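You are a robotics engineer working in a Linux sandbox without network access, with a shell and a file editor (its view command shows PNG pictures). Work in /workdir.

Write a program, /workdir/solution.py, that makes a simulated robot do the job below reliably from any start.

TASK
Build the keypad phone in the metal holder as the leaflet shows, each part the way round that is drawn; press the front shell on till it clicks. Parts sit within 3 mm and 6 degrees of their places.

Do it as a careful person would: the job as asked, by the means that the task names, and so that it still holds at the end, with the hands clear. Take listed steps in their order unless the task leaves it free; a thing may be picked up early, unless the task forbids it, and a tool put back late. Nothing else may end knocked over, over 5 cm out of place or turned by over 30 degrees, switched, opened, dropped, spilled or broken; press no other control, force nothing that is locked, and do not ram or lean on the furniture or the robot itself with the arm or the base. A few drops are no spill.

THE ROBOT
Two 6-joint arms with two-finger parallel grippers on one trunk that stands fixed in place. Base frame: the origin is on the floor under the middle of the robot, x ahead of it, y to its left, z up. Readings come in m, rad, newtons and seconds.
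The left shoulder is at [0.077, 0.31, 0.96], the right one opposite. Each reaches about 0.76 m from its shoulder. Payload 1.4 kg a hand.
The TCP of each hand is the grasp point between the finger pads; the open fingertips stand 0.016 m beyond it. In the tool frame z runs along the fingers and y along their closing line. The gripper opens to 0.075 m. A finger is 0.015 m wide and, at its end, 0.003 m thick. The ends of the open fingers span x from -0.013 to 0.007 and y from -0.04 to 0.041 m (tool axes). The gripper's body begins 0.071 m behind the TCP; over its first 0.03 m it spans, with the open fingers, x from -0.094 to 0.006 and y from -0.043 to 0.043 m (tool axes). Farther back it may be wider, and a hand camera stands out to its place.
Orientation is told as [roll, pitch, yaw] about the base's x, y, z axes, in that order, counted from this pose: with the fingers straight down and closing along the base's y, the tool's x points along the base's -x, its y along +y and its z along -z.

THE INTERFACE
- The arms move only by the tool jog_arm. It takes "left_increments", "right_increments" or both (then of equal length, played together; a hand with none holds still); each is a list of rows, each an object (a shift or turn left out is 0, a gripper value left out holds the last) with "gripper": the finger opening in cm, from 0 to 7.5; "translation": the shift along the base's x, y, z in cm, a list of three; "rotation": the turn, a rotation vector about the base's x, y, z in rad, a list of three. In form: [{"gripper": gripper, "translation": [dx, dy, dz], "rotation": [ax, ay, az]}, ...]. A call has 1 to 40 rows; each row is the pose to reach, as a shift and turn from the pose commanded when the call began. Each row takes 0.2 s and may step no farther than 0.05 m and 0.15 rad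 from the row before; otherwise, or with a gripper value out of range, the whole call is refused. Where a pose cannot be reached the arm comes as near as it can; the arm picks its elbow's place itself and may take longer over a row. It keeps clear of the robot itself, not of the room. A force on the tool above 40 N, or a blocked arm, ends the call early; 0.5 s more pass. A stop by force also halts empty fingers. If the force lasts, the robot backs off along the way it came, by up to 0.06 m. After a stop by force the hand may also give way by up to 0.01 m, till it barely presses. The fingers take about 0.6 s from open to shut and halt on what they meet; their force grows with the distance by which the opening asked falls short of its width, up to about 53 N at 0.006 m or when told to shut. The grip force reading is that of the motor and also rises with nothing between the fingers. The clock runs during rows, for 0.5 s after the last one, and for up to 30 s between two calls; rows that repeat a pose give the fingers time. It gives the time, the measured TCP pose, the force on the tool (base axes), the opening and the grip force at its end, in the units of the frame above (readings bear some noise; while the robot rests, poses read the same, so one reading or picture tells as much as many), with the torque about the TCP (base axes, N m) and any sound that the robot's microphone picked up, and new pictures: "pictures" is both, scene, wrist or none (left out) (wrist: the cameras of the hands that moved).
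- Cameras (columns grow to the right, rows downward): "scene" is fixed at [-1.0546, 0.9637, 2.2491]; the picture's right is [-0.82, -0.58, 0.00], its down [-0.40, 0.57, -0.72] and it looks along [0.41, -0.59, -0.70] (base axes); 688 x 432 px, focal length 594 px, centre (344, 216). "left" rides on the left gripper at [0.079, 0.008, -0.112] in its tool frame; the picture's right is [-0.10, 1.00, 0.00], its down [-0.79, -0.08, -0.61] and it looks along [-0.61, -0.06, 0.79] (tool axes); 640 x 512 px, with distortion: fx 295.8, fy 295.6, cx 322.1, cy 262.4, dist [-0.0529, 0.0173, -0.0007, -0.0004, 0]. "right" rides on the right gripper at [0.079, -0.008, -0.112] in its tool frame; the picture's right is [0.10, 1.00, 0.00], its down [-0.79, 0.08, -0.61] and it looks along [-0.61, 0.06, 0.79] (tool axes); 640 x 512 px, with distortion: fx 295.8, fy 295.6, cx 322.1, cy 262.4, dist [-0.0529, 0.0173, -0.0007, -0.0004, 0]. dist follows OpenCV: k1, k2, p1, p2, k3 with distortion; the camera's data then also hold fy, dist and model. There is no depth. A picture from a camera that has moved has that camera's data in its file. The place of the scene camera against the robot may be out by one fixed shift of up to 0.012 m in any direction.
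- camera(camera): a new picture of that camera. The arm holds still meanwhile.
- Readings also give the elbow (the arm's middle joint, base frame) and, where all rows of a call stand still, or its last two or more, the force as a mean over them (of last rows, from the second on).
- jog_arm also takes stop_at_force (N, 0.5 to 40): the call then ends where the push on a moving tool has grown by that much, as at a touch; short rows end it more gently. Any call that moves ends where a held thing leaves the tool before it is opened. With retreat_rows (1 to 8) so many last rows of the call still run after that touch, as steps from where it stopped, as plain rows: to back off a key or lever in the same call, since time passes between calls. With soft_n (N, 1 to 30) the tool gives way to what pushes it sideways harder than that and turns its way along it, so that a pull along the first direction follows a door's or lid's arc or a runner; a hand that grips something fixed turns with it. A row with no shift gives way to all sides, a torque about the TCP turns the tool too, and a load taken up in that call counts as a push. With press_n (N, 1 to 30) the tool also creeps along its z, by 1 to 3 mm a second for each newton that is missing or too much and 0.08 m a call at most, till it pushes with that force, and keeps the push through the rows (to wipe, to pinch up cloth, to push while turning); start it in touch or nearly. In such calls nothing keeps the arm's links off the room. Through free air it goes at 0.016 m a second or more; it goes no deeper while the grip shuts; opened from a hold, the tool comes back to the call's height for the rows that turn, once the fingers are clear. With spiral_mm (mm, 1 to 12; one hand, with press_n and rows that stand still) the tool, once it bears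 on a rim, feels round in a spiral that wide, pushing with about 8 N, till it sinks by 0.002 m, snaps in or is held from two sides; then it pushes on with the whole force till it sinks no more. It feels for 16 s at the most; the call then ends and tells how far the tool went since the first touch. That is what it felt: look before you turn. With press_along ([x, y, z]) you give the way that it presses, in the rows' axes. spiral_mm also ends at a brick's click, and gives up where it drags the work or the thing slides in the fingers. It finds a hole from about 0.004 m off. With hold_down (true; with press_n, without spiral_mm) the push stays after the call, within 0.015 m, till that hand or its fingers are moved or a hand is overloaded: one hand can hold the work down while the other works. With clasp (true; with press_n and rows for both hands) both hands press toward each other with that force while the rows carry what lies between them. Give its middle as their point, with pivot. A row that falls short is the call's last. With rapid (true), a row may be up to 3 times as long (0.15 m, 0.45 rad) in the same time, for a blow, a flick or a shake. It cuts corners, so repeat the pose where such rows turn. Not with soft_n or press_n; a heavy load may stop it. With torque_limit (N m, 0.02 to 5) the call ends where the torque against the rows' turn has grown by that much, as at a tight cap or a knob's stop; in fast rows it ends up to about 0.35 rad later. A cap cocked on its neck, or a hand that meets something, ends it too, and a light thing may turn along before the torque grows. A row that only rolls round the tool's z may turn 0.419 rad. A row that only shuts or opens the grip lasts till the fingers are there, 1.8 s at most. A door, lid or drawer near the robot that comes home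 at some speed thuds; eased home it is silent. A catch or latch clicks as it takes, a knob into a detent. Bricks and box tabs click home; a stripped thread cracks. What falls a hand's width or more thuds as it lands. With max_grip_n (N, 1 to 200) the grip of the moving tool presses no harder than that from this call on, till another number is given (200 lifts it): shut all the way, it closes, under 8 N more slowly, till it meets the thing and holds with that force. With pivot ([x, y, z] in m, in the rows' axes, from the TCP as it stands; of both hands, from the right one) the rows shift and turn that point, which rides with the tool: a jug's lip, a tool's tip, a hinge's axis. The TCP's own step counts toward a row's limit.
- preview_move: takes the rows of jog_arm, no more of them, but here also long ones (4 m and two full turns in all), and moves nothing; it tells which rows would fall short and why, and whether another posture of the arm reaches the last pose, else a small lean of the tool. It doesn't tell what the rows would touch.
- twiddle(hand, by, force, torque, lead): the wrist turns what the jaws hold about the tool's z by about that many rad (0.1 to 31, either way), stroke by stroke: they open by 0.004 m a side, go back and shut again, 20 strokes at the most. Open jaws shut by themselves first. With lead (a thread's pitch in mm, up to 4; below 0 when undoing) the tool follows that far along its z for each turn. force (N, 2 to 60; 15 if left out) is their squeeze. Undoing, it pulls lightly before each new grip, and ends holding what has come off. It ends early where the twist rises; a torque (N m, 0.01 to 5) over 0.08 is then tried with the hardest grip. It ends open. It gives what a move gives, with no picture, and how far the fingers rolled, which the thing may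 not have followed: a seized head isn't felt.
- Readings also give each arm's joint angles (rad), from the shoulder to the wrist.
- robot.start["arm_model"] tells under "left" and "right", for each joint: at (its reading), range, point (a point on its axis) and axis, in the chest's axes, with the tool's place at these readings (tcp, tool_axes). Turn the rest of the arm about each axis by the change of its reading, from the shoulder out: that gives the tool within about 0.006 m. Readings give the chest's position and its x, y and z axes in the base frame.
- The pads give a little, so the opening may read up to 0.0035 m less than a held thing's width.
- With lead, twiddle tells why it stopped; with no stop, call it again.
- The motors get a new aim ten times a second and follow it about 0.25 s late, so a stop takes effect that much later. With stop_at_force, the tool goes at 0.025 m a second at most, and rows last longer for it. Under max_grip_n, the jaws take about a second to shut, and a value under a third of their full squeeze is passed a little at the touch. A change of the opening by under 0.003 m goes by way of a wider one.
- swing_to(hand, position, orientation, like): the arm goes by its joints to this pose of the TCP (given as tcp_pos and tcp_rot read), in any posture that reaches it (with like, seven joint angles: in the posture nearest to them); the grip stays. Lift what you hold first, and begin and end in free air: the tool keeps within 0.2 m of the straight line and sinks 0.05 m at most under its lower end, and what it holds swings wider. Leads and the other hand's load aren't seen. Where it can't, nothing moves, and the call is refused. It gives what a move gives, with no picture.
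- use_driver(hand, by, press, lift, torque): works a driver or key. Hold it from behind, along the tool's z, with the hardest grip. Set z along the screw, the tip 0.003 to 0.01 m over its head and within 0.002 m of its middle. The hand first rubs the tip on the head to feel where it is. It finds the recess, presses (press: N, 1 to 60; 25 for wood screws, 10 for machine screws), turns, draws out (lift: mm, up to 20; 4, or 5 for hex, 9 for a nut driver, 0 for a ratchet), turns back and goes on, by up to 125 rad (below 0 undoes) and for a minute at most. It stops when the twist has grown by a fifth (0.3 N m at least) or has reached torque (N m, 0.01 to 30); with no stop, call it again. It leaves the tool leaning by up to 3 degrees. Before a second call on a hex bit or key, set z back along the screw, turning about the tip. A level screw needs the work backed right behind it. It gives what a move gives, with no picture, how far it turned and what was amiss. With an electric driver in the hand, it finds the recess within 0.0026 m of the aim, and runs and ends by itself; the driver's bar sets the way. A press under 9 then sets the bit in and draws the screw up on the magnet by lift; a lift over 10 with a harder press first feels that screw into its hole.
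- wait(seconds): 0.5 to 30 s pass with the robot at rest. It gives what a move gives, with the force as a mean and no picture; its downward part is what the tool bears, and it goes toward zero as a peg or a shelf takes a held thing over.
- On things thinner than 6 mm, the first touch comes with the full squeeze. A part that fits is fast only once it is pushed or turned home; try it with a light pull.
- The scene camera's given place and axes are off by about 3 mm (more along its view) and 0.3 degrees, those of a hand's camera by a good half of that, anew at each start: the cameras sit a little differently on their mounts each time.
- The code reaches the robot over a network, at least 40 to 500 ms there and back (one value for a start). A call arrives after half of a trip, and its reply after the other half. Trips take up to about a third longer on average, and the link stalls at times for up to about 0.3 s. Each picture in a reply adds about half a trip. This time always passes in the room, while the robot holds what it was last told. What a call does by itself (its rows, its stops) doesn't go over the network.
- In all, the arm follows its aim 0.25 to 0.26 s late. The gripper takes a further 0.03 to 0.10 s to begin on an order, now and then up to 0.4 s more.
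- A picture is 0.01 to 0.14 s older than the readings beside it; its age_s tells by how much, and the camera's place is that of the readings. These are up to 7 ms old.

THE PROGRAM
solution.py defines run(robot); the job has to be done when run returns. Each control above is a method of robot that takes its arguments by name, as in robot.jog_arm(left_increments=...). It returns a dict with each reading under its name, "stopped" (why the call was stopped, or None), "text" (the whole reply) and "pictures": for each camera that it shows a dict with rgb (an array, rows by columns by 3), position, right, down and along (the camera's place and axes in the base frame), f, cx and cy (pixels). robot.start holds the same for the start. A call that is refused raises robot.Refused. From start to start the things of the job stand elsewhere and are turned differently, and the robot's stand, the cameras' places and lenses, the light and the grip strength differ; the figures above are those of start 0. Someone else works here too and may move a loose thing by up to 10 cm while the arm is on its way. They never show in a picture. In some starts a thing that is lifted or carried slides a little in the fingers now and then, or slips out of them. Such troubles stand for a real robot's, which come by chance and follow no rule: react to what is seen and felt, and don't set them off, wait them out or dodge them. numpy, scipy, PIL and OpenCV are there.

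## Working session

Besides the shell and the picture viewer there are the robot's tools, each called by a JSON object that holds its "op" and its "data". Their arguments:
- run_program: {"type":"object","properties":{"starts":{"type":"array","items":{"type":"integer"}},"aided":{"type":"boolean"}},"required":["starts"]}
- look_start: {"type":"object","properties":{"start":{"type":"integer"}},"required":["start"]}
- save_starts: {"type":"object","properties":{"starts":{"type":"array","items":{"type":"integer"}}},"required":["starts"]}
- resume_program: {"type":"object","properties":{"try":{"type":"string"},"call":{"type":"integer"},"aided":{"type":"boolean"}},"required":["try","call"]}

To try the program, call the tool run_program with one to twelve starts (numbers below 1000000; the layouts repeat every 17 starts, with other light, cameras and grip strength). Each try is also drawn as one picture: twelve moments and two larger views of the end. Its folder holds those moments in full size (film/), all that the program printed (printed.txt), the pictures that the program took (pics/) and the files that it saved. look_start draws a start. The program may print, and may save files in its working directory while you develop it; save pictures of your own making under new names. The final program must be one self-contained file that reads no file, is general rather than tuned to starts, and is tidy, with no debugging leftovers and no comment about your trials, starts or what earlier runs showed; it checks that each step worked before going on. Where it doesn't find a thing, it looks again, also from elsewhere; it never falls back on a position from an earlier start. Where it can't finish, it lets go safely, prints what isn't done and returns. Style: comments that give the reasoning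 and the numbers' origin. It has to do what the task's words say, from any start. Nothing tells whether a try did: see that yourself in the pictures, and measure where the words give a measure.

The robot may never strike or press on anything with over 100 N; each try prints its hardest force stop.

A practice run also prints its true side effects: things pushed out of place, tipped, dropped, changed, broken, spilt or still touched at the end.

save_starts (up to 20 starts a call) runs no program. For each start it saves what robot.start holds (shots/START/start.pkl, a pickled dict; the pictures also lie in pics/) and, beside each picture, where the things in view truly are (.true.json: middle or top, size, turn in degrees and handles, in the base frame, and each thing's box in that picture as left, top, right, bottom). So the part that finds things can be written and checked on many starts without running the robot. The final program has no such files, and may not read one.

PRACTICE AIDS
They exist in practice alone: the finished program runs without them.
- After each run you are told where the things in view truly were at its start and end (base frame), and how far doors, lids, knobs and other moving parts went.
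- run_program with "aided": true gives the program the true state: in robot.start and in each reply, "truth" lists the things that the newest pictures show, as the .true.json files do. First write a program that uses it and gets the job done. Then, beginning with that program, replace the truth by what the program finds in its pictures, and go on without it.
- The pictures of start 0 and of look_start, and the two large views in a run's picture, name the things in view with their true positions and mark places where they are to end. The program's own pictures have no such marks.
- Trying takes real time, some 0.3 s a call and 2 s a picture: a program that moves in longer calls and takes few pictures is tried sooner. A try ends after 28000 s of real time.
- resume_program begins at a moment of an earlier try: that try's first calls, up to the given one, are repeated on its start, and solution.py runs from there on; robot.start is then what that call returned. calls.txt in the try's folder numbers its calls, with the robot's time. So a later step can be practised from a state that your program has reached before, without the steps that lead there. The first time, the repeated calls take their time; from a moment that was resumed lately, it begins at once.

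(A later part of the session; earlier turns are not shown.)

```bash
cd /workdir; sed -n 1,420p src/g_job.py
```

```text
# --------------------------------------------------------------------------
# The job.
# --------------------------------------------------------------------------

GRIP_FORCE = 15          # N; the parts weigh a few grams
MOVED = spread(4, 1.5, 3, 7)             # how far a thing that was nudged is sought around its place
TIPPED = spread(2, 2, 18, 7)             # and a small part that may lean on its pocket's wall
PUSH = 4.0               # commanded beyond the seat; the arm gives about 1 mm for each newton
BAR = np.array([0, -1.0, 12.8])          # on the front shell, between its windows
SLID = np.diag([2.5, 0.3, 2.5, 0.03, 0.15, 0.03]) ** 2   # how a part can slide between the pads (tool axes)
SUNK = spread(0.3, 3, 0.8, 0.2)          # and its likeliest slide, straight down: a search that narrow is finer


class Setback(Failure):
    """A step went wrong in a way that another try can mend."""


def lay_out():
    """The holder, the mats, and the parts in the leaflet's order.

    A part is given by its shape, the part it sits in, the middle of its pocket
    there, the height of the pocket's guides, and its holds (see Part).
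    """
    holder = Thing('holder', holder_shape(), PLATE, lying=(0.1, 0.05))
    rear = Part('rear shell', rear_shape(), holder, (0, 0, 0), 4,
                [(0.6,), (1.4,), (6, 53, 50, 12), (6, -53, 50, 12)], lying=(6, 10))
    board = Part('main board', board_shape(), rear, (0, 0, 9.1), 3.1, [(-3,), (0.3,)])
    battery = Part('battery', battery_shape(), rear, (0, -24.05, 1.2), 3, [(2.9,), (3.6,)])
    torch = Part('torch', torch_shape(), rear, (0, 48.15, 1.2), 3, [(2.9,), (3.6,)])
    speaker = Part('loudspeaker', speaker_shape(), rear, (0, 14.1, 1.2), 3, [(2.9,), (3.6,)])
    motor = Part('motor', motor_shape(), rear, (9.5, 32.1, 1.2), 3, [(2.9,), (3.6,)])
    motor.seats = motor.seats[:1]        # nothing shows its way round, so it keeps the one it is laid out in
    lens = Part('rear camera', lens_shape(), rear, (-9.5, 32.1, 1.2), 3, [(2.9,), (3.6,)])
    earpiece = Part('earpiece', earpiece_shape(), board, (0, 49.5, 1.25), 2.7, [(2.3,), (1.6,)])
    display = Part('display', display_shape(), board, (0, 20.3, 1.25), 2, [(1.1,), (1.9,)])
    keypad = Part('keypad', keypad_shape(), board, (0, -29, 1.25), 2, [(1.1,), (1.9,)])
    front = Part('front shell', front_shape(), rear, (0, 0, 4), 9, [(6,), (8.6,)], height=MAT + 2, lying=(5, 4))
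    # Each mat has a stand for each of its parts, at these places in the mat's own axes.
    mats = []
    for name, length, homes in (
            ('left mat', 270, {rear: (50, -65), battery: (-45, -90), speaker: (-45, -10), lens: (-45, 45),
                               motor: (-45, 100), torch: (40, 60)}),
            ('right mat', 290, {board: (-50, -80), display: (45, -100), earpiece: (45, -25), keypad: (45, 55),
                                front: (-50, 75)})):
        stands = [(*home, *(0.7 * part.shape.size[[1, 0] if part in (speaker, torch) else [0, 1]]))
                  for part, home in homes.items() if part is not front]
        mats.append(Thing(name, mat_shape(length, stands)))
        for part, home in homes.items():
            part.home = mats[-1], flat(*home, (MAT if part is front else STAND) - TABLE)
    # Where one grip cannot turn a part far enough, it is laid down half way, across a stand or the holder.
    crosswise = [flat(yaw=side * angle * DEGREE) for side in (-1, 1) for angle in (90, 78, 102, 66, 114)]
    rear.rests = [(holder, turn) for turn in crosswise]
    for part, stand in ((battery, battery), (display, display), (front, board), (board, board), (keypad, keypad)):
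        part.rests = [(stand.home[0], stand.home[1] @ turn) for turn in crosswise]
    eighths = [k * math.pi / 4 for k in range(8)]
    for part in (earpiece, display, keypad):     # the board's stand is free by then, and both arms reach it
        part.rests += [(board.home[0], board.home[1] @ flat(yaw=yaw)) for yaw in eighths]
    # The small parts first touch a flat top near their pockets: the battery, or the board's shield.
    for part in (torch, speaker, motor, lens):
        part.pad = battery, (0, 8, 6.7)
    earpiece.pad = board, (0, 21, 1.25)
    for part in (torch, speaker, motor, lens, earpiece):
        part.rests += [(part.pad[0], flat(*part.pad[1], yaw)) for yaw in eighths]
    return holder, mats, [rear, battery, torch, speaker, motor, lens, board, earpiece, display, keypad, front]


class Job:
    def __init__(self, robot):
        self.robot = robot
        self.holder, self.mats, self.parts = lay_out()
        self.rear, self.motor, self.front = (self.parts[k] for k in (0, 4, -1))
        # Large things are sought first: they explain edges that small ones might be taken for.
        by_size = sorted(self.parts, key=lambda part: -norm(part.shape.size))
        self.world = World(robot, [self.holder] + by_size[:3] + self.mats + by_size[3:])
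        self.busy = list(self.world.arms)        # the arms that are not parked
        self.hold = self.taken_from = None       # the last part's move, and where the part lay
        self.is_gauged = False                   # whether a touch has told how the part lies in the fingers
        self.unseen = 0                          # pictures in a row that did not show it there
        self.caught = []                         # for each failed lift of the rear shell, what came up with it

    def park(self, arm):
        """Takes a hand out to its own side, where the other arm cannot meet it."""
        arm.go(hand_pose(280, -430 * arm.chain.mirror, 920), look=False)
        self.busy.remove(arm)

    def make_way(self, arm):
        for other in [other for other in self.busy if other is not arm]:
            self.park(other)

    def is_clear(self, arm, goal):
        self.make_way(arm)
        return arm.is_clear(goal)

    def go(self, arm, goal, opening=None):
        """Moves one arm, with the other out of its way, and looks."""
        self.make_way(arm)
        self.busy = [arm]
        arm.go(goal, opening)
        self.look(arm)
        self.note('go', twist(inv(arm.tool()[0]) @ goal)[:3] @ goal[:3, :3].T * -1)  #D

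    def note(self, *words):  #D
        np.set_printoptions(precision=2, suppress=True, linewidth=200)  #D
        print(f'[{self.robot.n} {self.world.arm.reply["time"]:.0f}s {self.world.arm.side[0]}]', *words, '|', ' '.join(f'{t.name[:6]}:{t.fit.share:.2f}/{t.fit.cost:.0f}' for t in self.world.things if t.fit))  #D
#D
    def look(self, arm):
        self.world.look(arm)
        if arm.opening > 8 and not any(part.hand is arm for part in self.parts):
            self.world.calibrate()

    # ---- finding ----

    def reach(self, point, tip, arm=None):
        """An arm and a pose, as upright as may be, that bring a point of the tool to a point in the room."""
        arms = [arm] if arm else sorted(self.world.arms, key=lambda arm: norm(point[:2] - arm.chain.points[0, :2]))
        for arm, lean in itertools.product(arms, LEANS):
            outward = point[:2] - arm.chain.points[0, :2]
            goal = hand_pose(*point, 0.6 * math.atan2(outward[1], outward[0]), lean) @ inv(flat(*tip))
            joints = arm.chain.inverse(arm.rough_reading(goal))
            if arm.chain.slack(joints) > 0.1 and joints[2] > 0.6 and self.is_clear(arm, goal):
                return arm, goal
        return None, None

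    def view(self, point, distance, arm=None, ahead=0):
        """Looks at a point along the fingers, or with the hand so far ahead of it; False if no arm gets there."""
        arm, goal = self.reach(point, (ahead, 0, distance), arm)
        if arm:
            self.go(arm, goal, 75)
        return arm is not None

    def is_free(self, pose):
        """Whether a thing that is sought can lie at a pose."""
        return not any(norm((self.world.pose(other) - pose)[:2, 3]) < 5 for other in self.parts
                       if other.known and other.fit and other.shape.is_small)

    def notice(self):
        """Seeks all that is still unknown in the newest picture."""
        for thing in self.world.things:
            if not thing.known and thing not in self.mats:
                self.world.seek(thing, self.is_free)
                if not thing.known: continue  #D
                self.note('found', thing.name, self.world.pose(thing)[:3, 3], round(yaw_of(self.world.pose(thing)) / DEGREE, 1), round(tilt_of(self.world.pose(thing)) / DEGREE, 1), thing.fit.shares)  #D
        for mat in self.mats:
            if not mat.known:
                self.place_mat(mat)

    def place_mat(self, mat):
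        """A mat's few edges are easily mistaken, so it is placed by three or more parts on its stands."""
        poses = {part: self.world.pose(part) for part in self.parts if part.known and part.home[0] is mat}
        best, agreeing = None, []
        for a, b in itertools.combinations(poses, 2):
            way, plan = (complex(*change[:2, 3]) for change in (poses[b] - poses[a], b.home[1] - a.home[1]))
            pose = flat(*poses[a][:2, 3], TABLE, np.angle(way / plan)) @ flat(*-a.home[1][:2, 3])
            on_stands = [part for part in poses if norm((pose @ part.home[1] - poses[part])[:2, 3]) < 8]
            if len(on_stands) > len(agreeing):
                best, agreeing = pose, on_stands
        if len(agreeing) > 2:
            self.world.kalman.reset(mat.estimate, best, spread(15, 0.1, 0.05, 10))
            mat.known = True
            for part in agreeing:
                place = part.home[1] @ flat(yaw=yaw_of(inv(best) @ poses[part]))
                self.world.pin(part, mat, place, spread(2, 50, 50, 50))
            self.note('found', mat.name, self.world.pose(mat)[:3, 3], round(yaw_of(self.world.pose(mat)) / DEGREE, 1), [p.name for p in agreeing])  #D

    def find(self, thing, around):
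        """Looks over the bench, outward from a point, from high up and then from nearer."""
        grid = [np.array([x, y, STAND]) for x in (270, 380, 490, 590) for y in range(-280, 321, 150)]
        grid.sort(key=lambda point: norm(point - around))
        views = [(around, 130), (around, 65)] + [(point, 130) for point in grid[:4]]
        views += [(point, 65) for point in grid[:6]] + [(point, 110) for point in grid[4:]]
        for point, distance in views:
            if not thing.known and self.view(point, distance):
                self.notice()
        if not thing.known:
            raise Failure(f'the {thing.name} is nowhere to be seen')

    def survey(self):
        """Each arm learns its errors at the holder, then looks over its mat."""
        self.find(self.holder, np.array([430, 30, STAND]))       # the search begins amid the arms' common reach
        for arm in sorted(self.world.arms, key=lambda arm: arm not in self.busy):
            for ahead, aside in ((0, 0), (-70, 140), (50, 140)):
                if self.view(self.world.pose(self.holder)[:3, 3] + [ahead, -aside * arm.chain.mirror, 0], 130, arm):
                    self.notice()
        for mat, aside in zip(self.mats, (170, -170)):       # they lie on either side of the holder
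            with contextlib.suppress(Failure):
                self.find(mat, self.world.pose(self.holder)[:3, 3] + [0, aside, 0])
        for part in self.parts:
            mat, home = part.home
            if mat.known:
                stand = (self.world.pose(mat) @ home)[:3, 3]
                # Things get moved by 10 cm at most: what was found farther off is in doubt.
                part.known &= part is self.rear or norm(self.world.pose(part)[:3, 3] - stand) < 130
                if not part.known and self.view(stand, 65):
                    self.notice()

    # ---- moving a part ----

    def lying(self, part):
        """A loose part's pose. A tilt within the fit's errors is taken for none."""
        pose = self.world.pose(part)
        return levelled(pose) if tilt_of(pose) < 3 * DEGREE else pose

    def confirm(self, part):
        """Makes sure that the newest picture shows a loose part where it is thought to be."""
        if not part.fit and not self.world.retrace(part, (MOVED, TIPPED) if part.shape.is_small else (MOVED,)):
            part.known = False
            self.notice()
            raise Setback(f'the {part.name} is not where it was')

    def holds(self, part):
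        """The fingers shut all the way when a part slips out."""
        return part.hand is not None and part.hand.opening > 0.5 * min(part.shape.size[:2])

    def confirm_held(self, part):
        """Makes sure that the part is in the hand, and measures it anew if it has slid."""
        if not self.holds(part):
            raise Setback(f'the {part.name} has slipped out')
        share = part.fit.share if part.fit and part.fit.cost < 14 else 0
        into_part = adjoint(inv(part.estimate.value))
        # It counts as slid only if it fits clearly better elsewhere.
        if share < 0.8 and self.world.retrace(part, (into_part @ SLID @ into_part.T, SUNK), max(0.62, share + 0.18)):
            self.is_gauged = False
            self.note('slid', twist(self.hold.grip.pose @ part.estimate.value), share)  #D
        self.unseen = 0 if part.fit else self.unseen + 1
        if not part.fit: self.note('unseen')  #D
        if self.unseen > 2:
            raise Setback(f'the {part.name} is not to be seen in the fingers')

    def pick(self, part, move):
        """Steers the open fingers down around a part, shuts them and lifts it."""
        arm, grip, world = move.arm, move.grip, self.world
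        opening = min(75, grip.width + 2 * move.gaps[0])
        planned = self.lying(part)
        self.go(arm, raised(planned @ grip.pose, 50), max(opening, 40))
        self.confirm(part)
        mat, home = part.home
        if part is self.rear:
            self.notice()        # it may lie across another part
        elif part.shape.is_small and mat.known:
            # Pictures leave a small part's height in doubt by 2 mm; the stand under it does not.
            offset = inv(world.pose(mat) @ home) @ world.pose(part)
            if norm(offset[:3, 3]) < 7 and offset[2, 3] > -4:
                self.note('stand', offset[:3, 3])  #D
                world.pin(part, mat, home @ flat(*offset[:2, 3], 0, yaw_of(offset)), spread(50, 0.1, 0.3, 50))
        if np.abs(mapped(planned, part.shape.corners) - mapped(self.lying(part), part.shape.corners)).max() > 8:
            raise Setback(f'the {part.name} has moved')

        def off_grip():
            """How far the fingertips are from the grip: along the pads, across them, and up."""
            goal = self.lying(part) @ grip.pose
            miss = mapped(arm.tool()[0], FINGERTIP) - mapped(goal, FINGERTIP)
            return np.abs(miss @ flat(yaw=yaw_of(goal))[:3, :3])

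        def approach(height):
            self.go(arm, raised(self.lying(part) @ grip.pose, height), opening)
            self.confirm(part)
            return off_grip()

        hover = part.shape.size[2] - grip.tip + 3 + max(part.shape.size) / 2 * math.sin(tilt_of(self.lying(part)))
        approach(hover + 6)
        for _ in range(4):
            miss = approach(hover)
            self.note('hover', miss)  #D
            if miss[0] < 2.5 and miss[1] < 0.5 * move.gaps[0]:
                break
        # Landings scatter by about 0.6 mm, so they are repeated; the limits ease a little each time.
        for attempt in range(9):
            miss = approach(0)
            self.note('down', miss)  #D
            if (miss < np.array([1.3, 1.0, 0.5]) * (1 + 0.15 * attempt)).all():
                arm.grip(0, max_grip_n=GRIP_FORCE)
                self.note('crept', off_grip())  #D
                # The arm may have crept up or down meanwhile; the shells and the board allow 1 mm more of that.
                if off_grip()[2] < 1.1 + 0.06 * attempt + (part.shape.size[0] > 40):
                    break
                arm.grip(opening)
                world.kalman.loosen(part.estimate, spread(1, 0.2, 1, 3))
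        else:
            raise Setback(f'the fingers do not get down around the {part.name}')
        self.hold, self.taken_from, self.is_gauged, self.unseen = move, self.lying(part), False, 0
        world.hand_over(part, arm)
        part.lying = 6, 12       # from now on it may end up askew
        self.note('shut', round(arm.opening, 2), grip.width, arm.reply[arm.side + '_finger_force'])  #D
        if not grip.width - 4.5 < arm.opening < grip.width + 2.5:        # the pads give by up to 3.5 mm
            self.release(part, 4)
            raise Setback(f'the fingers did not close on the {part.name}')
        world.centre(part, grip.pose)
        before = part.estimate.value  #D
        under = self.lying_under(part)
        arm.follow(arm.rise(22), look=True)
        self.look(arm)
        self.confirm_held(part)
        if under and not under.fit and not world.track(under, MOVED):
            under.known = False
            self.caught.append(under)
            raise Setback(f'the {under.name} has come up with the {part.name}')
        self.note('lifted', round(arm.opening, 2), twist(inv(grip.pose) @ inv(part.estimate.value)), twist(inv(before) @ part.estimate.value))  #D

    def lying_under(self, part):
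        """Another part that this one lies across, or None. Only the rear shell is left lying about."""
        for other in self.parts if part is self.rear else ():
            if other.known and other is not part:
                points = mapped(inv(self.world.pose(part)) @ self.world.pose(other), other.shape.points)
                if (np.abs(points[:, :2]) < part.shape.size[:2] / 2).all(1).any():
                    return other
        return None

    def press(self, part, point, depth):
        """Presses on a point of a part with the shut fingertips, and lifts them again."""
        world = self.world
        arm, goal = self.reach(mapped(world.pose(part), point), FINGERTIP)
        if arm is None:
            raise Setback(f'the {part.name} is out of reach')
        hold = inv(world.pose(part)) @ goal
        for height in (40, 10, 4, 4, 4, 4):
            self.go(arm, raised(world.pose(part) @ hold, height), 0)
            if not part.installed:       # the phone stays put, and the holder shows where it is
                self.confirm(part)
            miss = mapped(inv(world.pose(part)) @ arm.tool()[0], FINGERTIP) - point
            self.note('over', miss)  #D
            if height == 4 and norm(miss[:2]) < 2:
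                break
        arm.sink(miss[2] + depth)
        self.note('PRESS', depth, arm.clicked, arm.reply[arm.side + '_ft_force'])  #D
        arm.follow(arm.rise(35), look=True)
        return arm

    def loosen(self, part, under):
        """A part that lies across another may be wedged on its ribs. A light tap on the lower one can free it."""
        world, over = self.world, inv(self.world.pose(part)) @ self.world.pose(under)

        def clearance(point):
            return (np.abs(mapped(over, point)[:2]) - part.shape.size[:2] / 2).max()

        # These points are over the stand, so the lower part does not tip.
        point = max((np.array([0, share, 1]) * under.shape.size for share in (-0.27, 0.27)), key=clearance)
        if clearance(point) > 14:        # room for the fingers
            arm = self.press(under, point, PUSH)
            world.kalman.loosen(part.estimate, spread(1, 2, 4, 1))
            world.kalman.loosen(under.estimate, spread(0.5, 0.5, 2, 0.5))
            self.look(arm)
            self.view(world.pose(part)[:3, 3], 65, arm)
            self.confirm(part)
            self.note('TAPPED', twist(inv(world.pose(under)) @ world.pose(part)))  #D

    def offsets(self, part, base, place):
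        """Where the corners of the part's underside are, from their places."""
        corners = part.shape.corners
        return mapped(inv(self.world.pose(base) @ place) @ self.world.pose(part), corners) - corners

    def miss(self, part, move):
        """How far the held part's worst corner is aside of its place, and how high the part is."""
        self.confirm_held(part)
        slide = twist(move.grip.pose @ part.estimate.value)
        if move.seating and (norm(slide[:3]) > 5 or norm(slide[3:]) > 12 * DEGREE):
            raise Setback(f'the {part.name} has slid in the fingers')
        offsets = self.offsets(part, move.base, move.place)
        self.note('at', offsets.mean(0), norm(offsets[:, :2], axis=1).max().round(2), np.sqrt(np.diag(self.world.kalman.doubt(self.world.relative(self.world.locate(move.base), part)[1]))[:3]), move.arm.reply[move.arm.side + '_ft_force'])  #D
        return norm(offsets[:, :2], axis=1).max(), offsets[:, 2].mean()

    def carry(self, part, move, height):
        """Brings the held part to a height over its place."""
        self.go(move.arm, raised(self.world.pose(move.base) @ move.place @ inv(part.estimate.value), height))
        return self.miss(part, move)

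    def touch_down(self, part, move):
        """Brings the held part down on a stand or a pad.

        One picture cannot tell a small part's distance from the camera; the
        height of what it touches does.
        """
        self.carry(part, move, 15)
        for attempt in range(8):
            aside, height = self.carry(part, move, 3)
            # A stand is 0.7 times as wide as its part; a pad is wider than it.
            tolerance = 4 if move.base in self.parts else (0.15 + 0.01 * attempt) * min(*part.shape.size[:2], 15) + 0.3
            if aside < tolerance:
                move.arm.sink(height + PUSH + 1)
                self.look(move.arm)
                self.confirm_held(part)
                heights = self.offsets(part, move.base, move.place)[:, 2]
                self.note('TOUCH', heights, move.arm.reply[move.arm.side + '_ft_force'])  #D
                # Its lowest corner touches; as the arm is soft, a tilted part is turned half way back.
                self.world.pin(part, move.base, raised(move.place, np.ptp(heights) / 4), spread(50, 0.15, 50, 50))
                self.is_gauged = True
                if self.miss(part, move)[0] < 1.3 * tolerance:
                    return
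        raise Setback(f'the {part.name} does not come down where it should')

    def insert(self, part, move):
        """Sets the held part into its seat. Each try begins above the guides."""
        arm, world = move.arm, self.world

        def is_down(limit):
            world.kalman.loosen(move.base.estimate, spread(0.08, 0.01, 0.01, 0.05))     # it has play too
            self.look(arm)
            if part is self.front and self.has_clicked():
                return True
            aside, height = self.miss(part, move)
            return height < limit and aside < 1

        hover, has_risen = part.entry + 1.5, False
        if not part.pad:
            self.carry(part, move, hover + 16)
            self.carry(part, move, hover + 4)
        for attempt in range(12):
            if part.pad and not self.is_gauged:
                self.touch_down(part, move.onto(*part.pad))
                self.note('tips', mapped(inv(part.estimate.value), FINGERTIP)[2].round(2), move.grip.tip)  #D
                # Fingertips that reach this far down would land on the pocket's walls.
                if mapped(inv(part.estimate.value), FINGERTIP)[2] < part.entry - 1.7:
                    self.release(part, GAPS[1])
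                    raise Setback(f'the {part.name} sits too deep in the fingers')
                self.carry(part, move, hover + 5)
            aside, height = self.carry(part, move, hover)
            if not part.fit and not has_risen:       # if it has slid, that may show against another ground
                has_risen = True
                self.carry(part, move, hover + 16)
                continue
            # Play and chamfer take up 1.3 mm; half of that is left for the way down.
```

```bash
cd /workdir; sed -n 420,620p src/g_job.py
```

```text
            # Play and chamfer take up 1.3 mm; half of that is left for the way down.
            if aside > 0.6 + 0.06 * attempt or (part.pad and not self.is_gauged):
                continue
            arm.sink(height + (2 * PUSH if part is self.front else PUSH))
            self.note('sunk')  #D
            if is_down(1.0):
                return
            seat = world.pose(move.base) @ move.place
            offset = seat[:3, :3] @ self.offsets(part, move.base, move.place).mean(0)
            if norm(offset[:2]) < 1.8:
                arm.rub(-np.r_[offset[:2], 2])
                self.note('rubbed')  #D
                # Below the chamfer, what holds it up is the fingertips: it will drop the rest.
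                if is_down(np.clip(part.entry - 1.3, 1, 3)):
                    return
        raise Setback(f'the {part.name} does not go into its place')

    def release(self, part, gap):
        """Opens the fingers by a gap and draws them straight up."""
        arm = part.hand
        self.world.hand_over(part, None)
        arm.grip(arm.opening + 0.5 + 2 * gap)        # the pads had given by 0.5 mm
        self.world.kalman.loosen(part.estimate, spread(0.5, 0.6, 2, 1.5))
        arm.follow(arm.rise(25), look=True)
        self.look(arm)

    def seat_near(self, part):
        """Of the seats that are the same to a part, the one it is nearest to; and its corners' offsets."""
        pairs = [(seat, self.offsets(part, part.parent, seat)) for seat in part.seats]
        return min(pairs, key=lambda pair: norm(pair[1]))

    def check_seat(self, part):
        """Looks at a part that was put in from more nearly above: one view cannot tell high from near."""
        world = self.world
        self.view(world.pose(part)[:3, 3], 45, world.arm, ahead=30)
        self.confirm(part)
        below = [other for other in self.parts if other.installed]
        if part in (self.rear, self.front):      # the first part has none under it, and the last hides them
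            below.append(self.holder)
        if not any(other.fit for other in below):
            raise Setback(f'the {part.parent.name} is not to be seen under the {part.name}')
        seat, offsets = self.seat_near(part)
        if offsets[:, 2].max() < -0.5:       # it cannot be under its seat, so it is nearer than it seems
            world.pin(part, part.parent, seat, spread(50, 0.2, 50, 50))
            seat, offsets = self.seat_near(part)
        self.note('SEAT', part.name, offsets.mean(0), norm(offsets[:, :2], axis=1).max().round(2), offsets[:, 2])  #D
        # A part that hangs on a guide is nearly that high there; the front shell may still ride on
        # its catches. What comes out alike again and again is a bias of the pictures, so the limits
        # grow, though not to the 3 mm that the task allows.
        slack = 0.3 * min(part.checks, 3)
        part.checks += 1
        height = 1.45 if part.shape.is_small or part.entry < 3 else 1.85
        if (norm(offsets[:, :2], axis=1).max() > 1.6 + slack
                or offsets[:, 2].max() > (3.5 if part is self.front else height + slack)):
            return False
        # From here on it is a landmark for its base, within the pocket's play.
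        size = norm(part.shape.size[:2])
        world.kalman.loosen(part.estimate, spread(0.1, 0.2, 20 / size, 10 / size))
        world.pin(part, part.parent, seat, spread(0.3, 2 if part is self.front else 0.2, 15 / size, 40 / size))
        return True

    def way_back(self, part):
        """The move that lays the held part down again: on its pad, where it lay, or from the phone onto its stand."""
        if part.pad:
            return self.hold.onto(*part.pad) if self.hold.seating else self.hold
        arm, grip, gap = self.hold.arm, self.hold.grip, self.hold.gaps[0]
        place = inv(self.world.pose(self.holder)) @ self.taken_from
        mat, home = part.home
        if mat.known and part is not self.rear and (np.abs(place[:2, 3]) < self.rear.shape.size[:2] / 2).all():
            places = [home @ flat(yaw=quarter * math.pi / 2) for quarter in range(4)]
            for move in Planner(self.world, part).moves(self.taken_from, mat, places, False):
                if move.arm is arm and move.grip is grip:
                    return move
        return Move(arm, grip, (gap, gap), self.holder, place, False, 0)

    def recover(self, part):
        """After a setback: what is still held is laid down again, and the hand goes up."""
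        arm = part.hand or self.world.arm
        if self.holds(part):
            back = self.way_back(part)
            with contextlib.suppress(Setback, Stopped):
                self.touch_down(part, back)
                return self.release(part, back.gaps[1])
            # Failing that, the tool goes to where it would be with the part as it was taken.
            with contextlib.suppress(Stopped):
                for height in (15, 5, 1) if self.holds(part) else ():
                    self.go(arm, raised(self.world.pose(back.base) @ back.place @ back.grip.pose, height))
        if part.hand:
            self.release(part, 2.5)
        elif arm.reading[2, 3] < TRANSIT:
            arm.follow(arm.rise(25), look=True)
            self.look(arm)

    def advance(self, part):
        """Takes a part one move further: onto a stand for a new grip, or into its seat."""
        if part is self.rear and self.caught:
            under = self.caught[-1]
            if len(self.caught) > 1:
                raise Failure(f'the {part.name} is jammed in the {under.name}, and is left rather than forced')
            self.find(under, self.world.pose(under)[:3, 3])
        if under := self.lying_under(part):
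            self.loosen(part, under)
        move = Planner(self.world, part).plan(self.lying(part), self.is_clear)
        if move is None:
            part.known = False
            raise Setback(f'no grip on the {part.name} takes it to its seat')
        self.note('PLAN', part.name, move.arm.side, 'lean', round(move.grip.lean / DEGREE), 'tip', move.grip.tip, 'width', move.grip.width, 'gaps', move.gaps, 'to', move.base.name, round(yaw_of(move.place) / DEGREE), 'yaw', round(move.arm.chain.heading(self.lying(part) @ move.grip.pose)[1] / DEGREE), 'cost', round(move.cost, 1))  #D
        move.grip.cost += 0.7        # should this fail, other grips get their turn
        self.pick(part, move)
        if move.seating:
            self.insert(part, move)
        else:
            self.touch_down(part, move)
        self.release(part, move.gaps[1])

    def square_motor(self):
        """The motor is round. On its stand it counts as square to the mat, and elsewhere to the phone."""
        world, motor = self.world, self.motor
        mat, home = motor.home
        on_stand = mat.known and norm((world.pose(mat) @ home - world.pose(motor))[:2, 3]) < 10
        world.turn(motor, yaw_of(inv(world.pose(motor)) @ world.pose(mat if on_stand else motor.parent)))
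        motor.is_newly_found = False

    def has_clicked(self):
        return any(arm.clicked for arm in self.world.arms)

    def install(self, part):
        """Looks, moves the part and looks again, until it is seen to sit in its seat."""
        for arm in self.world.arms:
            arm.clicked = False
        for _ in range(14):
            try:
                mat, home = part.home
                self.find(part, self.world.pose(part)[:3, 3] if part.estimate.value[2, 3] else
                          (self.world.pose(mat) @ home)[:3, 3])
                if part is self.motor and part.is_newly_found:
                    self.square_motor()
                # A front shell that has clicked must not be lifted: the whole phone would come along.
                is_caught = part is self.front and self.has_clicked()
                if is_caught or np.abs(self.seat_near(part)[1]).max() < 4:
                    if self.check_seat(part) or is_caught:
                        part.installed = True
                        return
                    print(f'Trying again: the {part.name} is not down in its seat.')
                self.advance(part)
            except (Setback, Stopped) as setback:
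                print(f'Trying again: {setback}.')
                self.setbacks = getattr(self, 'setbacks', 0) + 1  #D
                if self.setbacks > LIMIT: raise Failure('too many setbacks')  #D
                with contextlib.suppress(Stopped):
                    self.recover(part)
        raise Failure(f'the {part.name} could not be fitted')

    def snap(self):
        """Unless it clicked when it was pushed on, presses the front shell with the shut fingertips."""
        world, front = self.world, self.front
        for depth in (12, 22, 32):       # each mm gives 0.5 to 1 N
            if not self.has_clicked():
                with contextlib.suppress(Stopped):
                    arm = self.press(front, BAR, depth)
                    world.kalman.loosen(front.estimate, spread(0.3, 1.5, 1, 0.3))
                    self.look(arm)
                self.note('after', twist(inv(world.pose(front.parent) @ front.seats[0]) @ world.pose(front)))  #D
        if not self.has_clicked():
            raise Failure('the front shell does not click')

    def withdraw(self):
        """Lays down what is still held and takes the hands away."""
        steps = [functools.partial(self.recover, part) for part in self.parts if part.hand]
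        for step in steps + [functools.partial(self.park, arm) for arm in self.busy]:
            try:
                step()
            except (Failure, self.robot.Refused) as failure:
                print(f'While withdrawing: {failure}.')


def run(robot):
    """Builds the phone; if that fails, it tells what is left to do. The hands end empty and clear."""
    job = Job(robot)
    job = restore(job)  #D
    if job.holder.known: job.survey = lambda: None  #D
    try:
        job.survey()
        for part in job.parts:
            if part.installed: continue  #D
            checkpoint(job, part.name)  #D
            job.install(part)
        checkpoint(job, 'press')  #D
        job.snap()
        print('The phone is built, and its front shell has clicked on.')
    except (Failure, robot.Refused, np.linalg.LinAlgError) as failure:
        undone = [f'fitting the {part.name}' for part in job.parts if not part.installed]
        print(f'Giving up: {failure}. Not done: {", ".join(undone + ["pressing the front shell on"])}.')
    finally:
        job.withdraw()
```

```bash
cd /workdir; cat src/d_arm.py; cat dev/fp.py
```

```text
# --------------------------------------------------------------------------
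# One Kalman filter for all poses and for the arms' errors.
# --------------------------------------------------------------------------

class Estimate:
    """A pose or a list of numbers, and its slot in the filter."""

    def __init__(self, value, slot):
        self.value, self.slot = value, slot

    def nudge(self, change):
        self.value = self.value @ motion(change) if self.value.ndim == 2 else self.value + change


class Filter:
    def __init__(self):
        self.covariance = np.zeros((0, 0))
        self.estimates = []

    def add(self, value, covariance):
        size = len(self.covariance)
        estimate = Estimate(value, slice(size, size + len(covariance)))
        self.covariance = np.pad(self.covariance, (0, len(covariance)))
        self.loosen(estimate, covariance)
        self.estimates.append(estimate)
        return estimate

    def rows(self, estimate, block=np.eye(6)):
        rows = np.zeros((len(block), len(self.covariance)))
        rows[:, estimate.slot] = block
        return rows

    def doubt(self, rows):
        return rows @ self.covariance @ rows.T

    def loosen(self, estimate, covariance):
        self.covariance[estimate.slot, estimate.slot] += covariance

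    def recast(self, estimate, value, rows):
        """Gives the estimate a new value whose error follows from the old errors by rows."""
        estimate.value = value
        self.covariance[estimate.slot] = rows @ self.covariance
        self.covariance[:, estimate.slot] = self.covariance @ rows.T

    def reset(self, estimate, value, covariance):
        self.recast(estimate, value, 0 * self.rows(estimate))
        self.loosen(estimate, covariance)

    def update(self, predict, measured, weights, pull):
        """Takes in normal equations for a twist from a measured pose.

        predict() gives that pose as the estimates have it, and its rows.
        """
        total = np.zeros(len(self.covariance))
        for _ in range(3):
            pose, rows = predict()
            gain = self.covariance @ rows.T @ inv(np.eye(6) + weights @ self.doubt(rows))
            change = gain @ (pull + weights @ (twist(inv(pose) @ measured) + rows @ total)) - total
            total += change
            for estimate in self.estimates:
                estimate.nudge(change[estimate.slot])
        self.covariance -= gain @ weights @ rows @ self.covariance
        self.covariance = (self.covariance + self.covariance.T) / 2


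# --------------------------------------------------------------------------
# The arms.
# --------------------------------------------------------------------------

FINGERS_DOWN = np.diag([-1.0, 1.0, -1.0, 1.0])
TRANSIT = 812.0          # TCP height at which a held part clears all things by 15 mm
# Friction holds a joint until its command is this far off (rad, from moving each
# joint to and fro). It lands to some 0.6 mm only if it always comes from the same
# side, so every move ends with a glide down, in which each joint first backs off
# by twice its dead band and its backlash.
DEAD_BAND = np.array([0.0025, 0.009, 0.002, 0.005, 0.004, 0.0035])
BACK_OFF = np.array([0.014, 0.026, 0.010, 0.015, 0.014, 0.012])
GLIDE = 15.0             # as commanded; the dead bands take about half of it
EASING = (1, 0.72, 0.5, 0.32, 0.19, 0.1, 0.04, 0.01, 0)
# The readings are off by joint offsets, by bending under the arm's weight and by
# offsets of the shoulder and of the tool, which has most of the 2 to 6 degrees.
ARM_ERRORS = np.diag([0.012] * 9 + [4] * 3 + [0.006] * 3 + [5] * 3 + [0.05] * 3) ** 2
# What the smooth error model leaves unexplained: a part that changes over some
# 60 mm of way, and the backlash, which is new after every move.
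WARP = spread(0.8, 0.8, 0.2, 0.2)
WOBBLE = spread(0.4, 0.35, 0.07, 0.07)


class Stopped(Failure):
    """A move was not made, or ended early."""


class Chain:
    """Kinematics from the robot's own arm model."""

    def __init__(self, start, side):
        model, moving = start['arm_model'][side], [0, 1, 3, 4, 5, 6]
        chest = np.array(start['chest position'])
        self.mirror = 1 if side == 'right' else -1
        self.at, self.limits, self.axes = (np.array(model[key])[moving] for key in ('at', 'range', 'axis'))
        self.axes /= norm(self.axes, axis=1, keepdims=True)
        self.points = 1000 * (np.array(model['point'])[moving] + chest)
        self.tool = flat(*1000 * (model['tcp'] + chest))
        self.tool[:3, :3] = Rotation.from_matrix(np.transpose(model['tool_axes'])).as_matrix()
        self.wrist = mapped(inv(self.tool), self.points[3])
        self.span = norm(np.diff(self.points[1:4], axis=0), axis=1).sum()

    def forward(self, joints):
        """The tool's pose, and its twist for a turn of each joint."""
        pose, points, axes = np.eye(4), [], []
        for point, axis, angle in zip(self.points, self.axes, joints - self.at):
            points.append(mapped(pose, point))
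            axes.append(pose[:3, :3] @ axis)
            turn = motion(np.r_[0, 0, 0, axis * angle])
            turn[:3, 3] = point - turn[:3, :3] @ point
            pose = pose @ turn
        pose = pose @ self.tool
        shifts = np.cross(axes, pose[:3, 3] - np.array(points))
        return pose, np.hstack([shifts @ pose[:3, :3], np.array(axes) @ pose[:3, :3]]).T

    def heading(self, pose):
        """Bearing of the arm, and the hand's yaw counted on from it without a jump."""
        outward = mapped(pose, self.wrist) - self.points[0]
        bearing = math.atan2(outward[1], outward[0])
        return bearing, bearing + math.remainder(math.atan2(-pose[0, 1], pose[1, 1]) - bearing, math.tau)

    def inverse(self, pose):
        """Joint angles for a pose with the fingers downward; None if it is out of reach."""
        bearing, yaw = self.heading(pose)
        if abs(yaw - bearing) > 2.3 or norm(mapped(pose, self.wrist) - self.points[1]) > self.span + 45:
            return None
        joints = np.array([self.mirror * bearing, 0.6, 1.4, 0.9, 1.57, self.mirror * (bearing - yaw)])
        for _ in range(16):
            reached, rates = self.forward(joints)
            error = twist(inv(reached) @ pose)
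            if np.abs(error).max() < 1e-4:
                return joints
            step = np.linalg.solve(rates.T @ rates + 1e-7 * np.eye(6), rates.T @ error)
            joints += step * min(1, 0.5 / np.abs(step).max())
            if joints[2] < 0.03:
                break
        return None

    def slack(self, joints):
        """How far the nearest joint is from its limit."""
        if joints is None:
            return -1.0
        return min((joints - self.limits[:, 0]).min(), (self.limits[:, 1] - joints).min())


class Arm:
    def __init__(self, robot, side, kalman):
        self.robot, self.side, self.kalman = robot, side, kalman
        self.chain = Chain(robot.start, side)
        self.reading = self.read(robot.start)
        self.opening = 1000 * robot.start[side + '_grip_width']
        self.command = self.reading
        self.sag = np.zeros(6)       # command less reading in the middle of the dead bands
        self.landings = 0
        self.reply = robot.start
        self.clicked = False         # whether a catch was heard during a move
        self.errors = kalman.add(np.zeros(len(ARM_ERRORS)), ARM_ERRORS)
        self.warp, self.wobble = kalman.add(np.zeros(6), WARP), kalman.add(np.zeros(6), WOBBLE)
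        data = robot.start['pictures'][side]
        camera = flat(*1000 * np.array(data['position']))
        camera[:3, :3] = Rotation.from_matrix(np.c_[data['right'], data['down'], data['along']]).as_matrix()
        self.mount = kalman.add(inv(self.reading) @ camera, spread(2, 2, 0.2, 0.2))     # as the maker tells
        self.effects = self.error_effects(self.reading)

    def read(self, reply):
        pose = flat(*1000 * np.array(reply[self.side + '_tcp_pos']))
        pose[:3, :3] = Rotation.from_euler('xyz', reply[self.side + '_tcp_rot']).as_matrix()
        return pose @ FINGERS_DOWN

    def joints(self, pose):
        joints = self.chain.inverse(pose)
        if joints is None:
            raise Stopped(f'the {self.side} arm cannot reach')
        return joints

    def error_effects(self, pose):
        """Twist of the tool for each of the arm's errors."""
        rates = self.chain.forward(self.joints(pose))[1]
        levers = (pose[:3, :3] @ rates[:3, 1:4])[2] / 400     # weight's lever about the pitch joints
        shoulder = adjoint(inv(pose) @ flat(*self.chain.points[0]))
        return np.hstack([rates, rates[:, 1:4] * levers, shoulder, np.eye(6)])

    def tool(self):
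        """Where the tool truly is, and the filter's rows for that."""
        rows = self.kalman.rows
        pose = self.reading @ motion(self.effects @ self.errors.value + self.warp.value + self.wobble.value)
        return pose, rows(self.errors, self.effects) + rows(self.warp) + rows(self.wobble)

    def camera(self):
        pose, rows = self.tool()
        return pose @ self.mount.value, adjoint(inv(self.mount.value)) @ rows + self.kalman.rows(self.mount)

    def memory(self, pose):
        """The share of the warp that stays on the way to a reading."""
        way = twist(inv(self.reading) @ pose)
        return math.exp(-((norm(way[:3]) + 100 * norm(way[3:]) + 5) / 60) ** 2)

    def rough_reading(self, goal):
        """The reading at a goal, with the errors taken to be the same as here."""
        return goal @ inv(motion(self.effects @ self.errors.value))

    def reading_for(self, goal):
        """What will be read when the tool truly is at the goal."""
        pose = self.rough_reading(goal)
        error = self.error_effects(pose) @ self.errors.value + self.memory(pose) * self.warp.value
        return goal @ inv(motion(error))

    def row(self, pose):
        return {'translation': ((pose - self.command)[:3, 3] / 10).tolist(),
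                'rotation': twist(pose @ inv(self.command))[3:].tolist()}

    def is_clear(self, goal):
        """Asks the robot whether the hand keeps clear of its body at and above a goal."""
        if self.chain.inverse(self.rough_reading(goal)) is None:
            return False
        reading = self.reading_for(goal)
        path = self.line(self.command, raised(reading, 55), coarse=4)
        path.append(flat(-6, 0, -6) @ reading)       # commands lie that far from readings
        reply = self.robot.preview_move(**{self.side + '_increments': list(map(self.row, path))})
        return 'every row is in reach' in reply['text']

    def follow(self, path, opening=None, look=False, wobble=2.0, **options):
        """Sends a list of commanded poses, one a row. Wobble is a multiple of a landing's."""
        while path:
            # A call has 40 rows at most, and its rotation vectors must not flip at pi.
            rows = list(itertools.takewhile(lambda row: norm(row['rotation']) < 2.5, map(self.row, path[:40])))
            if opening is not None:
                rows = [dict(row, gripper=float(np.clip(opening / 10, 0, 7.5))) for row in rows]
            end, path = path[len(rows) - 1], path[len(rows):]
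            if look and not path:
                options['pictures'] = 'wrist'
            self.reply = self.robot.jog_arm(**{self.side + '_increments': rows}, **options)
            self.clicked |= 'snap' in self.reply['text'] or 'click' in self.reply['text']
            reading = self.read(self.reply)
            keep = self.memory(reading)
            self.kalman.recast(self.warp, keep * self.warp.value, keep * self.kalman.rows(self.warp))
            self.kalman.loosen(self.warp, (1 - keep ** 2) * WARP)
            if wobble:
                self.kalman.reset(self.wobble, np.zeros(6), wobble ** 2 * WOBBLE)
            self.reading, self.effects = reading, self.error_effects(reading)
            self.opening = 1000 * self.reply[self.side + '_grip_width']
            self.command = end
            if self.reply['stopped'] or 'out of reach' in self.reply['text']:
                self.command, self.landings = self.biased(reading, np.zeros(6)), 0
                raise Stopped(self.reply['stopped'] or f'the {self.side} arm fell short')

    def biased(self, reading, sides):
        """The command that leaves the arm at a reading, its joints coming from these sides."""
        return self.chain.forward(self.joints(reading) + self.sag + sides * DEAD_BAND)[0]

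    def sinking(self, pose):
        """Joint turns for each mm straight down."""
        rates = self.chain.forward(self.joints(pose))[1]
        return np.linalg.solve(rates, np.r_[-pose[2, :3], 0, 0, 0])

    def line(self, start, end, stride=26.0, coarse=1):
        """Rows from pose to pose that start and end softly and keep a held part level."""
        swing = self.chain.heading(end)[1] - self.chain.heading(start)[1]
        rest = twist(inv(start) @ flat(yaw=-swing) @ end)[3:]
        way = end[:3, 3] - start[:3, 3]
        # The fastest row is 1.5 times the mean, and must stay under 50 mm and 0.15 rad.
        count = math.ceil(max(norm(way) / stride, (abs(swing) + norm(rest)) / 0.09, 1) / coarse)
        path = []
        for k in np.arange(1, count + 1) / count:
            share = k * k * (3 - 2 * k)
            pose = flat(yaw=share * swing) @ start @ motion(np.r_[0, 0, 0, share * rest])
            pose[:3, 3] = start[:3, 3] + share * way
            path.append(pose)
        return path

    def rise(self, height):
        """Rows straight up. The first takes up the dead bands, or the tool would swerve."""
        sinking = self.sinking(self.reading)
        start = self.biased(self.reading, -np.sign(sinking) * (np.abs(sinking) > 1e-4))
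        first = min(height, 12.0)
        path = [start] + self.line(start, raised(start, first), 4)
        top = raised(start, height)
        if self.joints(self.reading)[2] < 0.6:       # a stretched arm gets higher only if it draws in
            top[:2, 3] += (self.chain.points[0] - top[:3, 3])[:2] * (height - first) / 1500
        return path + (self.line(path[-1], top) if height > first else [])

    def go(self, goal, opening=None, look=True):
        """Brings the tool truly to the goal: by the transit height if it is far."""
        reading = self.reading_for(goal)
        sinking = self.sinking(reading)
        # The joints that going down does not move get fixed sides.
        sides = np.where(np.abs(sinking) > 1e-4, np.sign(sinking), [1, 1, 1, 1, -1, 1])
        joints = self.joints(reading) + self.sag + sides * DEAD_BAND
        aside = sides * np.maximum(0, BACK_OFF - GLIDE * np.abs(sinking))     # is made up early
        glide = [self.chain.forward(joints - share * GLIDE * sinking - share ** 2 * aside)[0] for share in EASING]
        way = reading - self.reading
        far = norm(way[:2, 3]) > 20 or norm(way[:3, :3]) > 0.35
        lift = TRANSIT - self.reading[2, 3] if far else min(way[2, 3] + GLIDE / 2, 25)
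        path = self.rise(lift) if lift > 1 else [self.command]
        if far:
            path += self.line(path[-1], raised(glide[0], max(0, TRANSIT - GLIDE / 2 - reading[2, 3])))
        self.follow(path + self.line(path[-1], glide[0]) + glide, opening, look, wobble=1)
        if self.reply[self.side + '_ft_force'][2] > 6:       # N; friction reads under 4 upward, so it is blocked
            return
        # How far the command was ahead tells the sag: a mean over the last few landings hereabouts.
        self.landings = min(3, 1 + self.landings * math.exp(-norm(way[:, 3]) / 40 - 3 * norm(way[:3, :3])))
        ahead = joints - self.joints(self.reading) - sides * DEAD_BAND
        sag = np.clip(ahead, -0.04, 0.04)
        self.sag += (sag - self.sag) / self.landings
        # More than that is no sag: the robot has shifted its command, as it does at a stop.
        self.command = self.chain.forward(joints - ahead + sag)[0]

    def sink(self, depth):
        """Goes on straight down after go(), with no joint turning back, and looks."""
        self.follow([raised(self.command, depth * (share - 1)) for share in EASING[1:]], look=True)

    def rub(self, shift):
        """Shifts the command while circling it, which frees a part that sticks on a chamfer."""
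        self.follow([flat(*shift * min(1, k / 6)) @ flat(yaw=k) @ flat(2.5 * math.sin(math.pi * k / 16))
                     @ flat(yaw=-k) @ self.command for k in range(1, 17)], look=True)

    def grip(self, opening, **options):
        """Works the fingers.

        Their shaking lets the arm creep toward its command, so that is first
        taken half way back. All the way, and a stretched arm would jump up.
        """
        rest = self.command @ motion(0.55 * twist(inv(self.command) @ self.biased(self.reading, np.zeros(6))))
        self.follow(self.line(self.command, rest, 3), wobble=0)
        self.follow([rest] * 2, opening, wobble=0, **options)


"""fp.py RUN first last [step x0,y0,x1,y1 scale cols]: pictures of a final-build run"""
import sys,glob,cv2,json,numpy as np
d=glob.glob(f'/workdir/runs/{sys.argv[1]}*')[0]; a,b=int(sys.argv[2]),int(sys.argv[3]); step=int(sys.argv[4]) if len(sys.argv)>4 else 1
box=list(map(int,sys.argv[5].split(','))) if len(sys.argv)>5 else [0,0,640,512]; k=float(sys.argv[6]) if len(sys.argv)>6 else .6; cols=int(sys.argv[7]) if len(sys.argv)>7 else 4
ims=[]
for f in [f for f in sorted(glob.glob(d+'/pics/*.png')) if a<=int(f.split('/')[-1][:3])<=b][::step]:
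    im=cv2.resize(cv2.imread(f)[box[1]:box[3],box[0]:box[2]],None,fx=k,fy=k,interpolation=cv2.INTER_CUBIC); cv2.putText(im,f.split('/')[-1][:5],(5,20),0,.7,(255,255,255),2); ims.append(im)
while len(ims)%cols: ims.append(ims[0]*0)
cv2.imwrite('/tmp/a.png',np.vstack([np.hstack(ims[i:i+cols]) for i in range(0,len(ims),cols)]))
```

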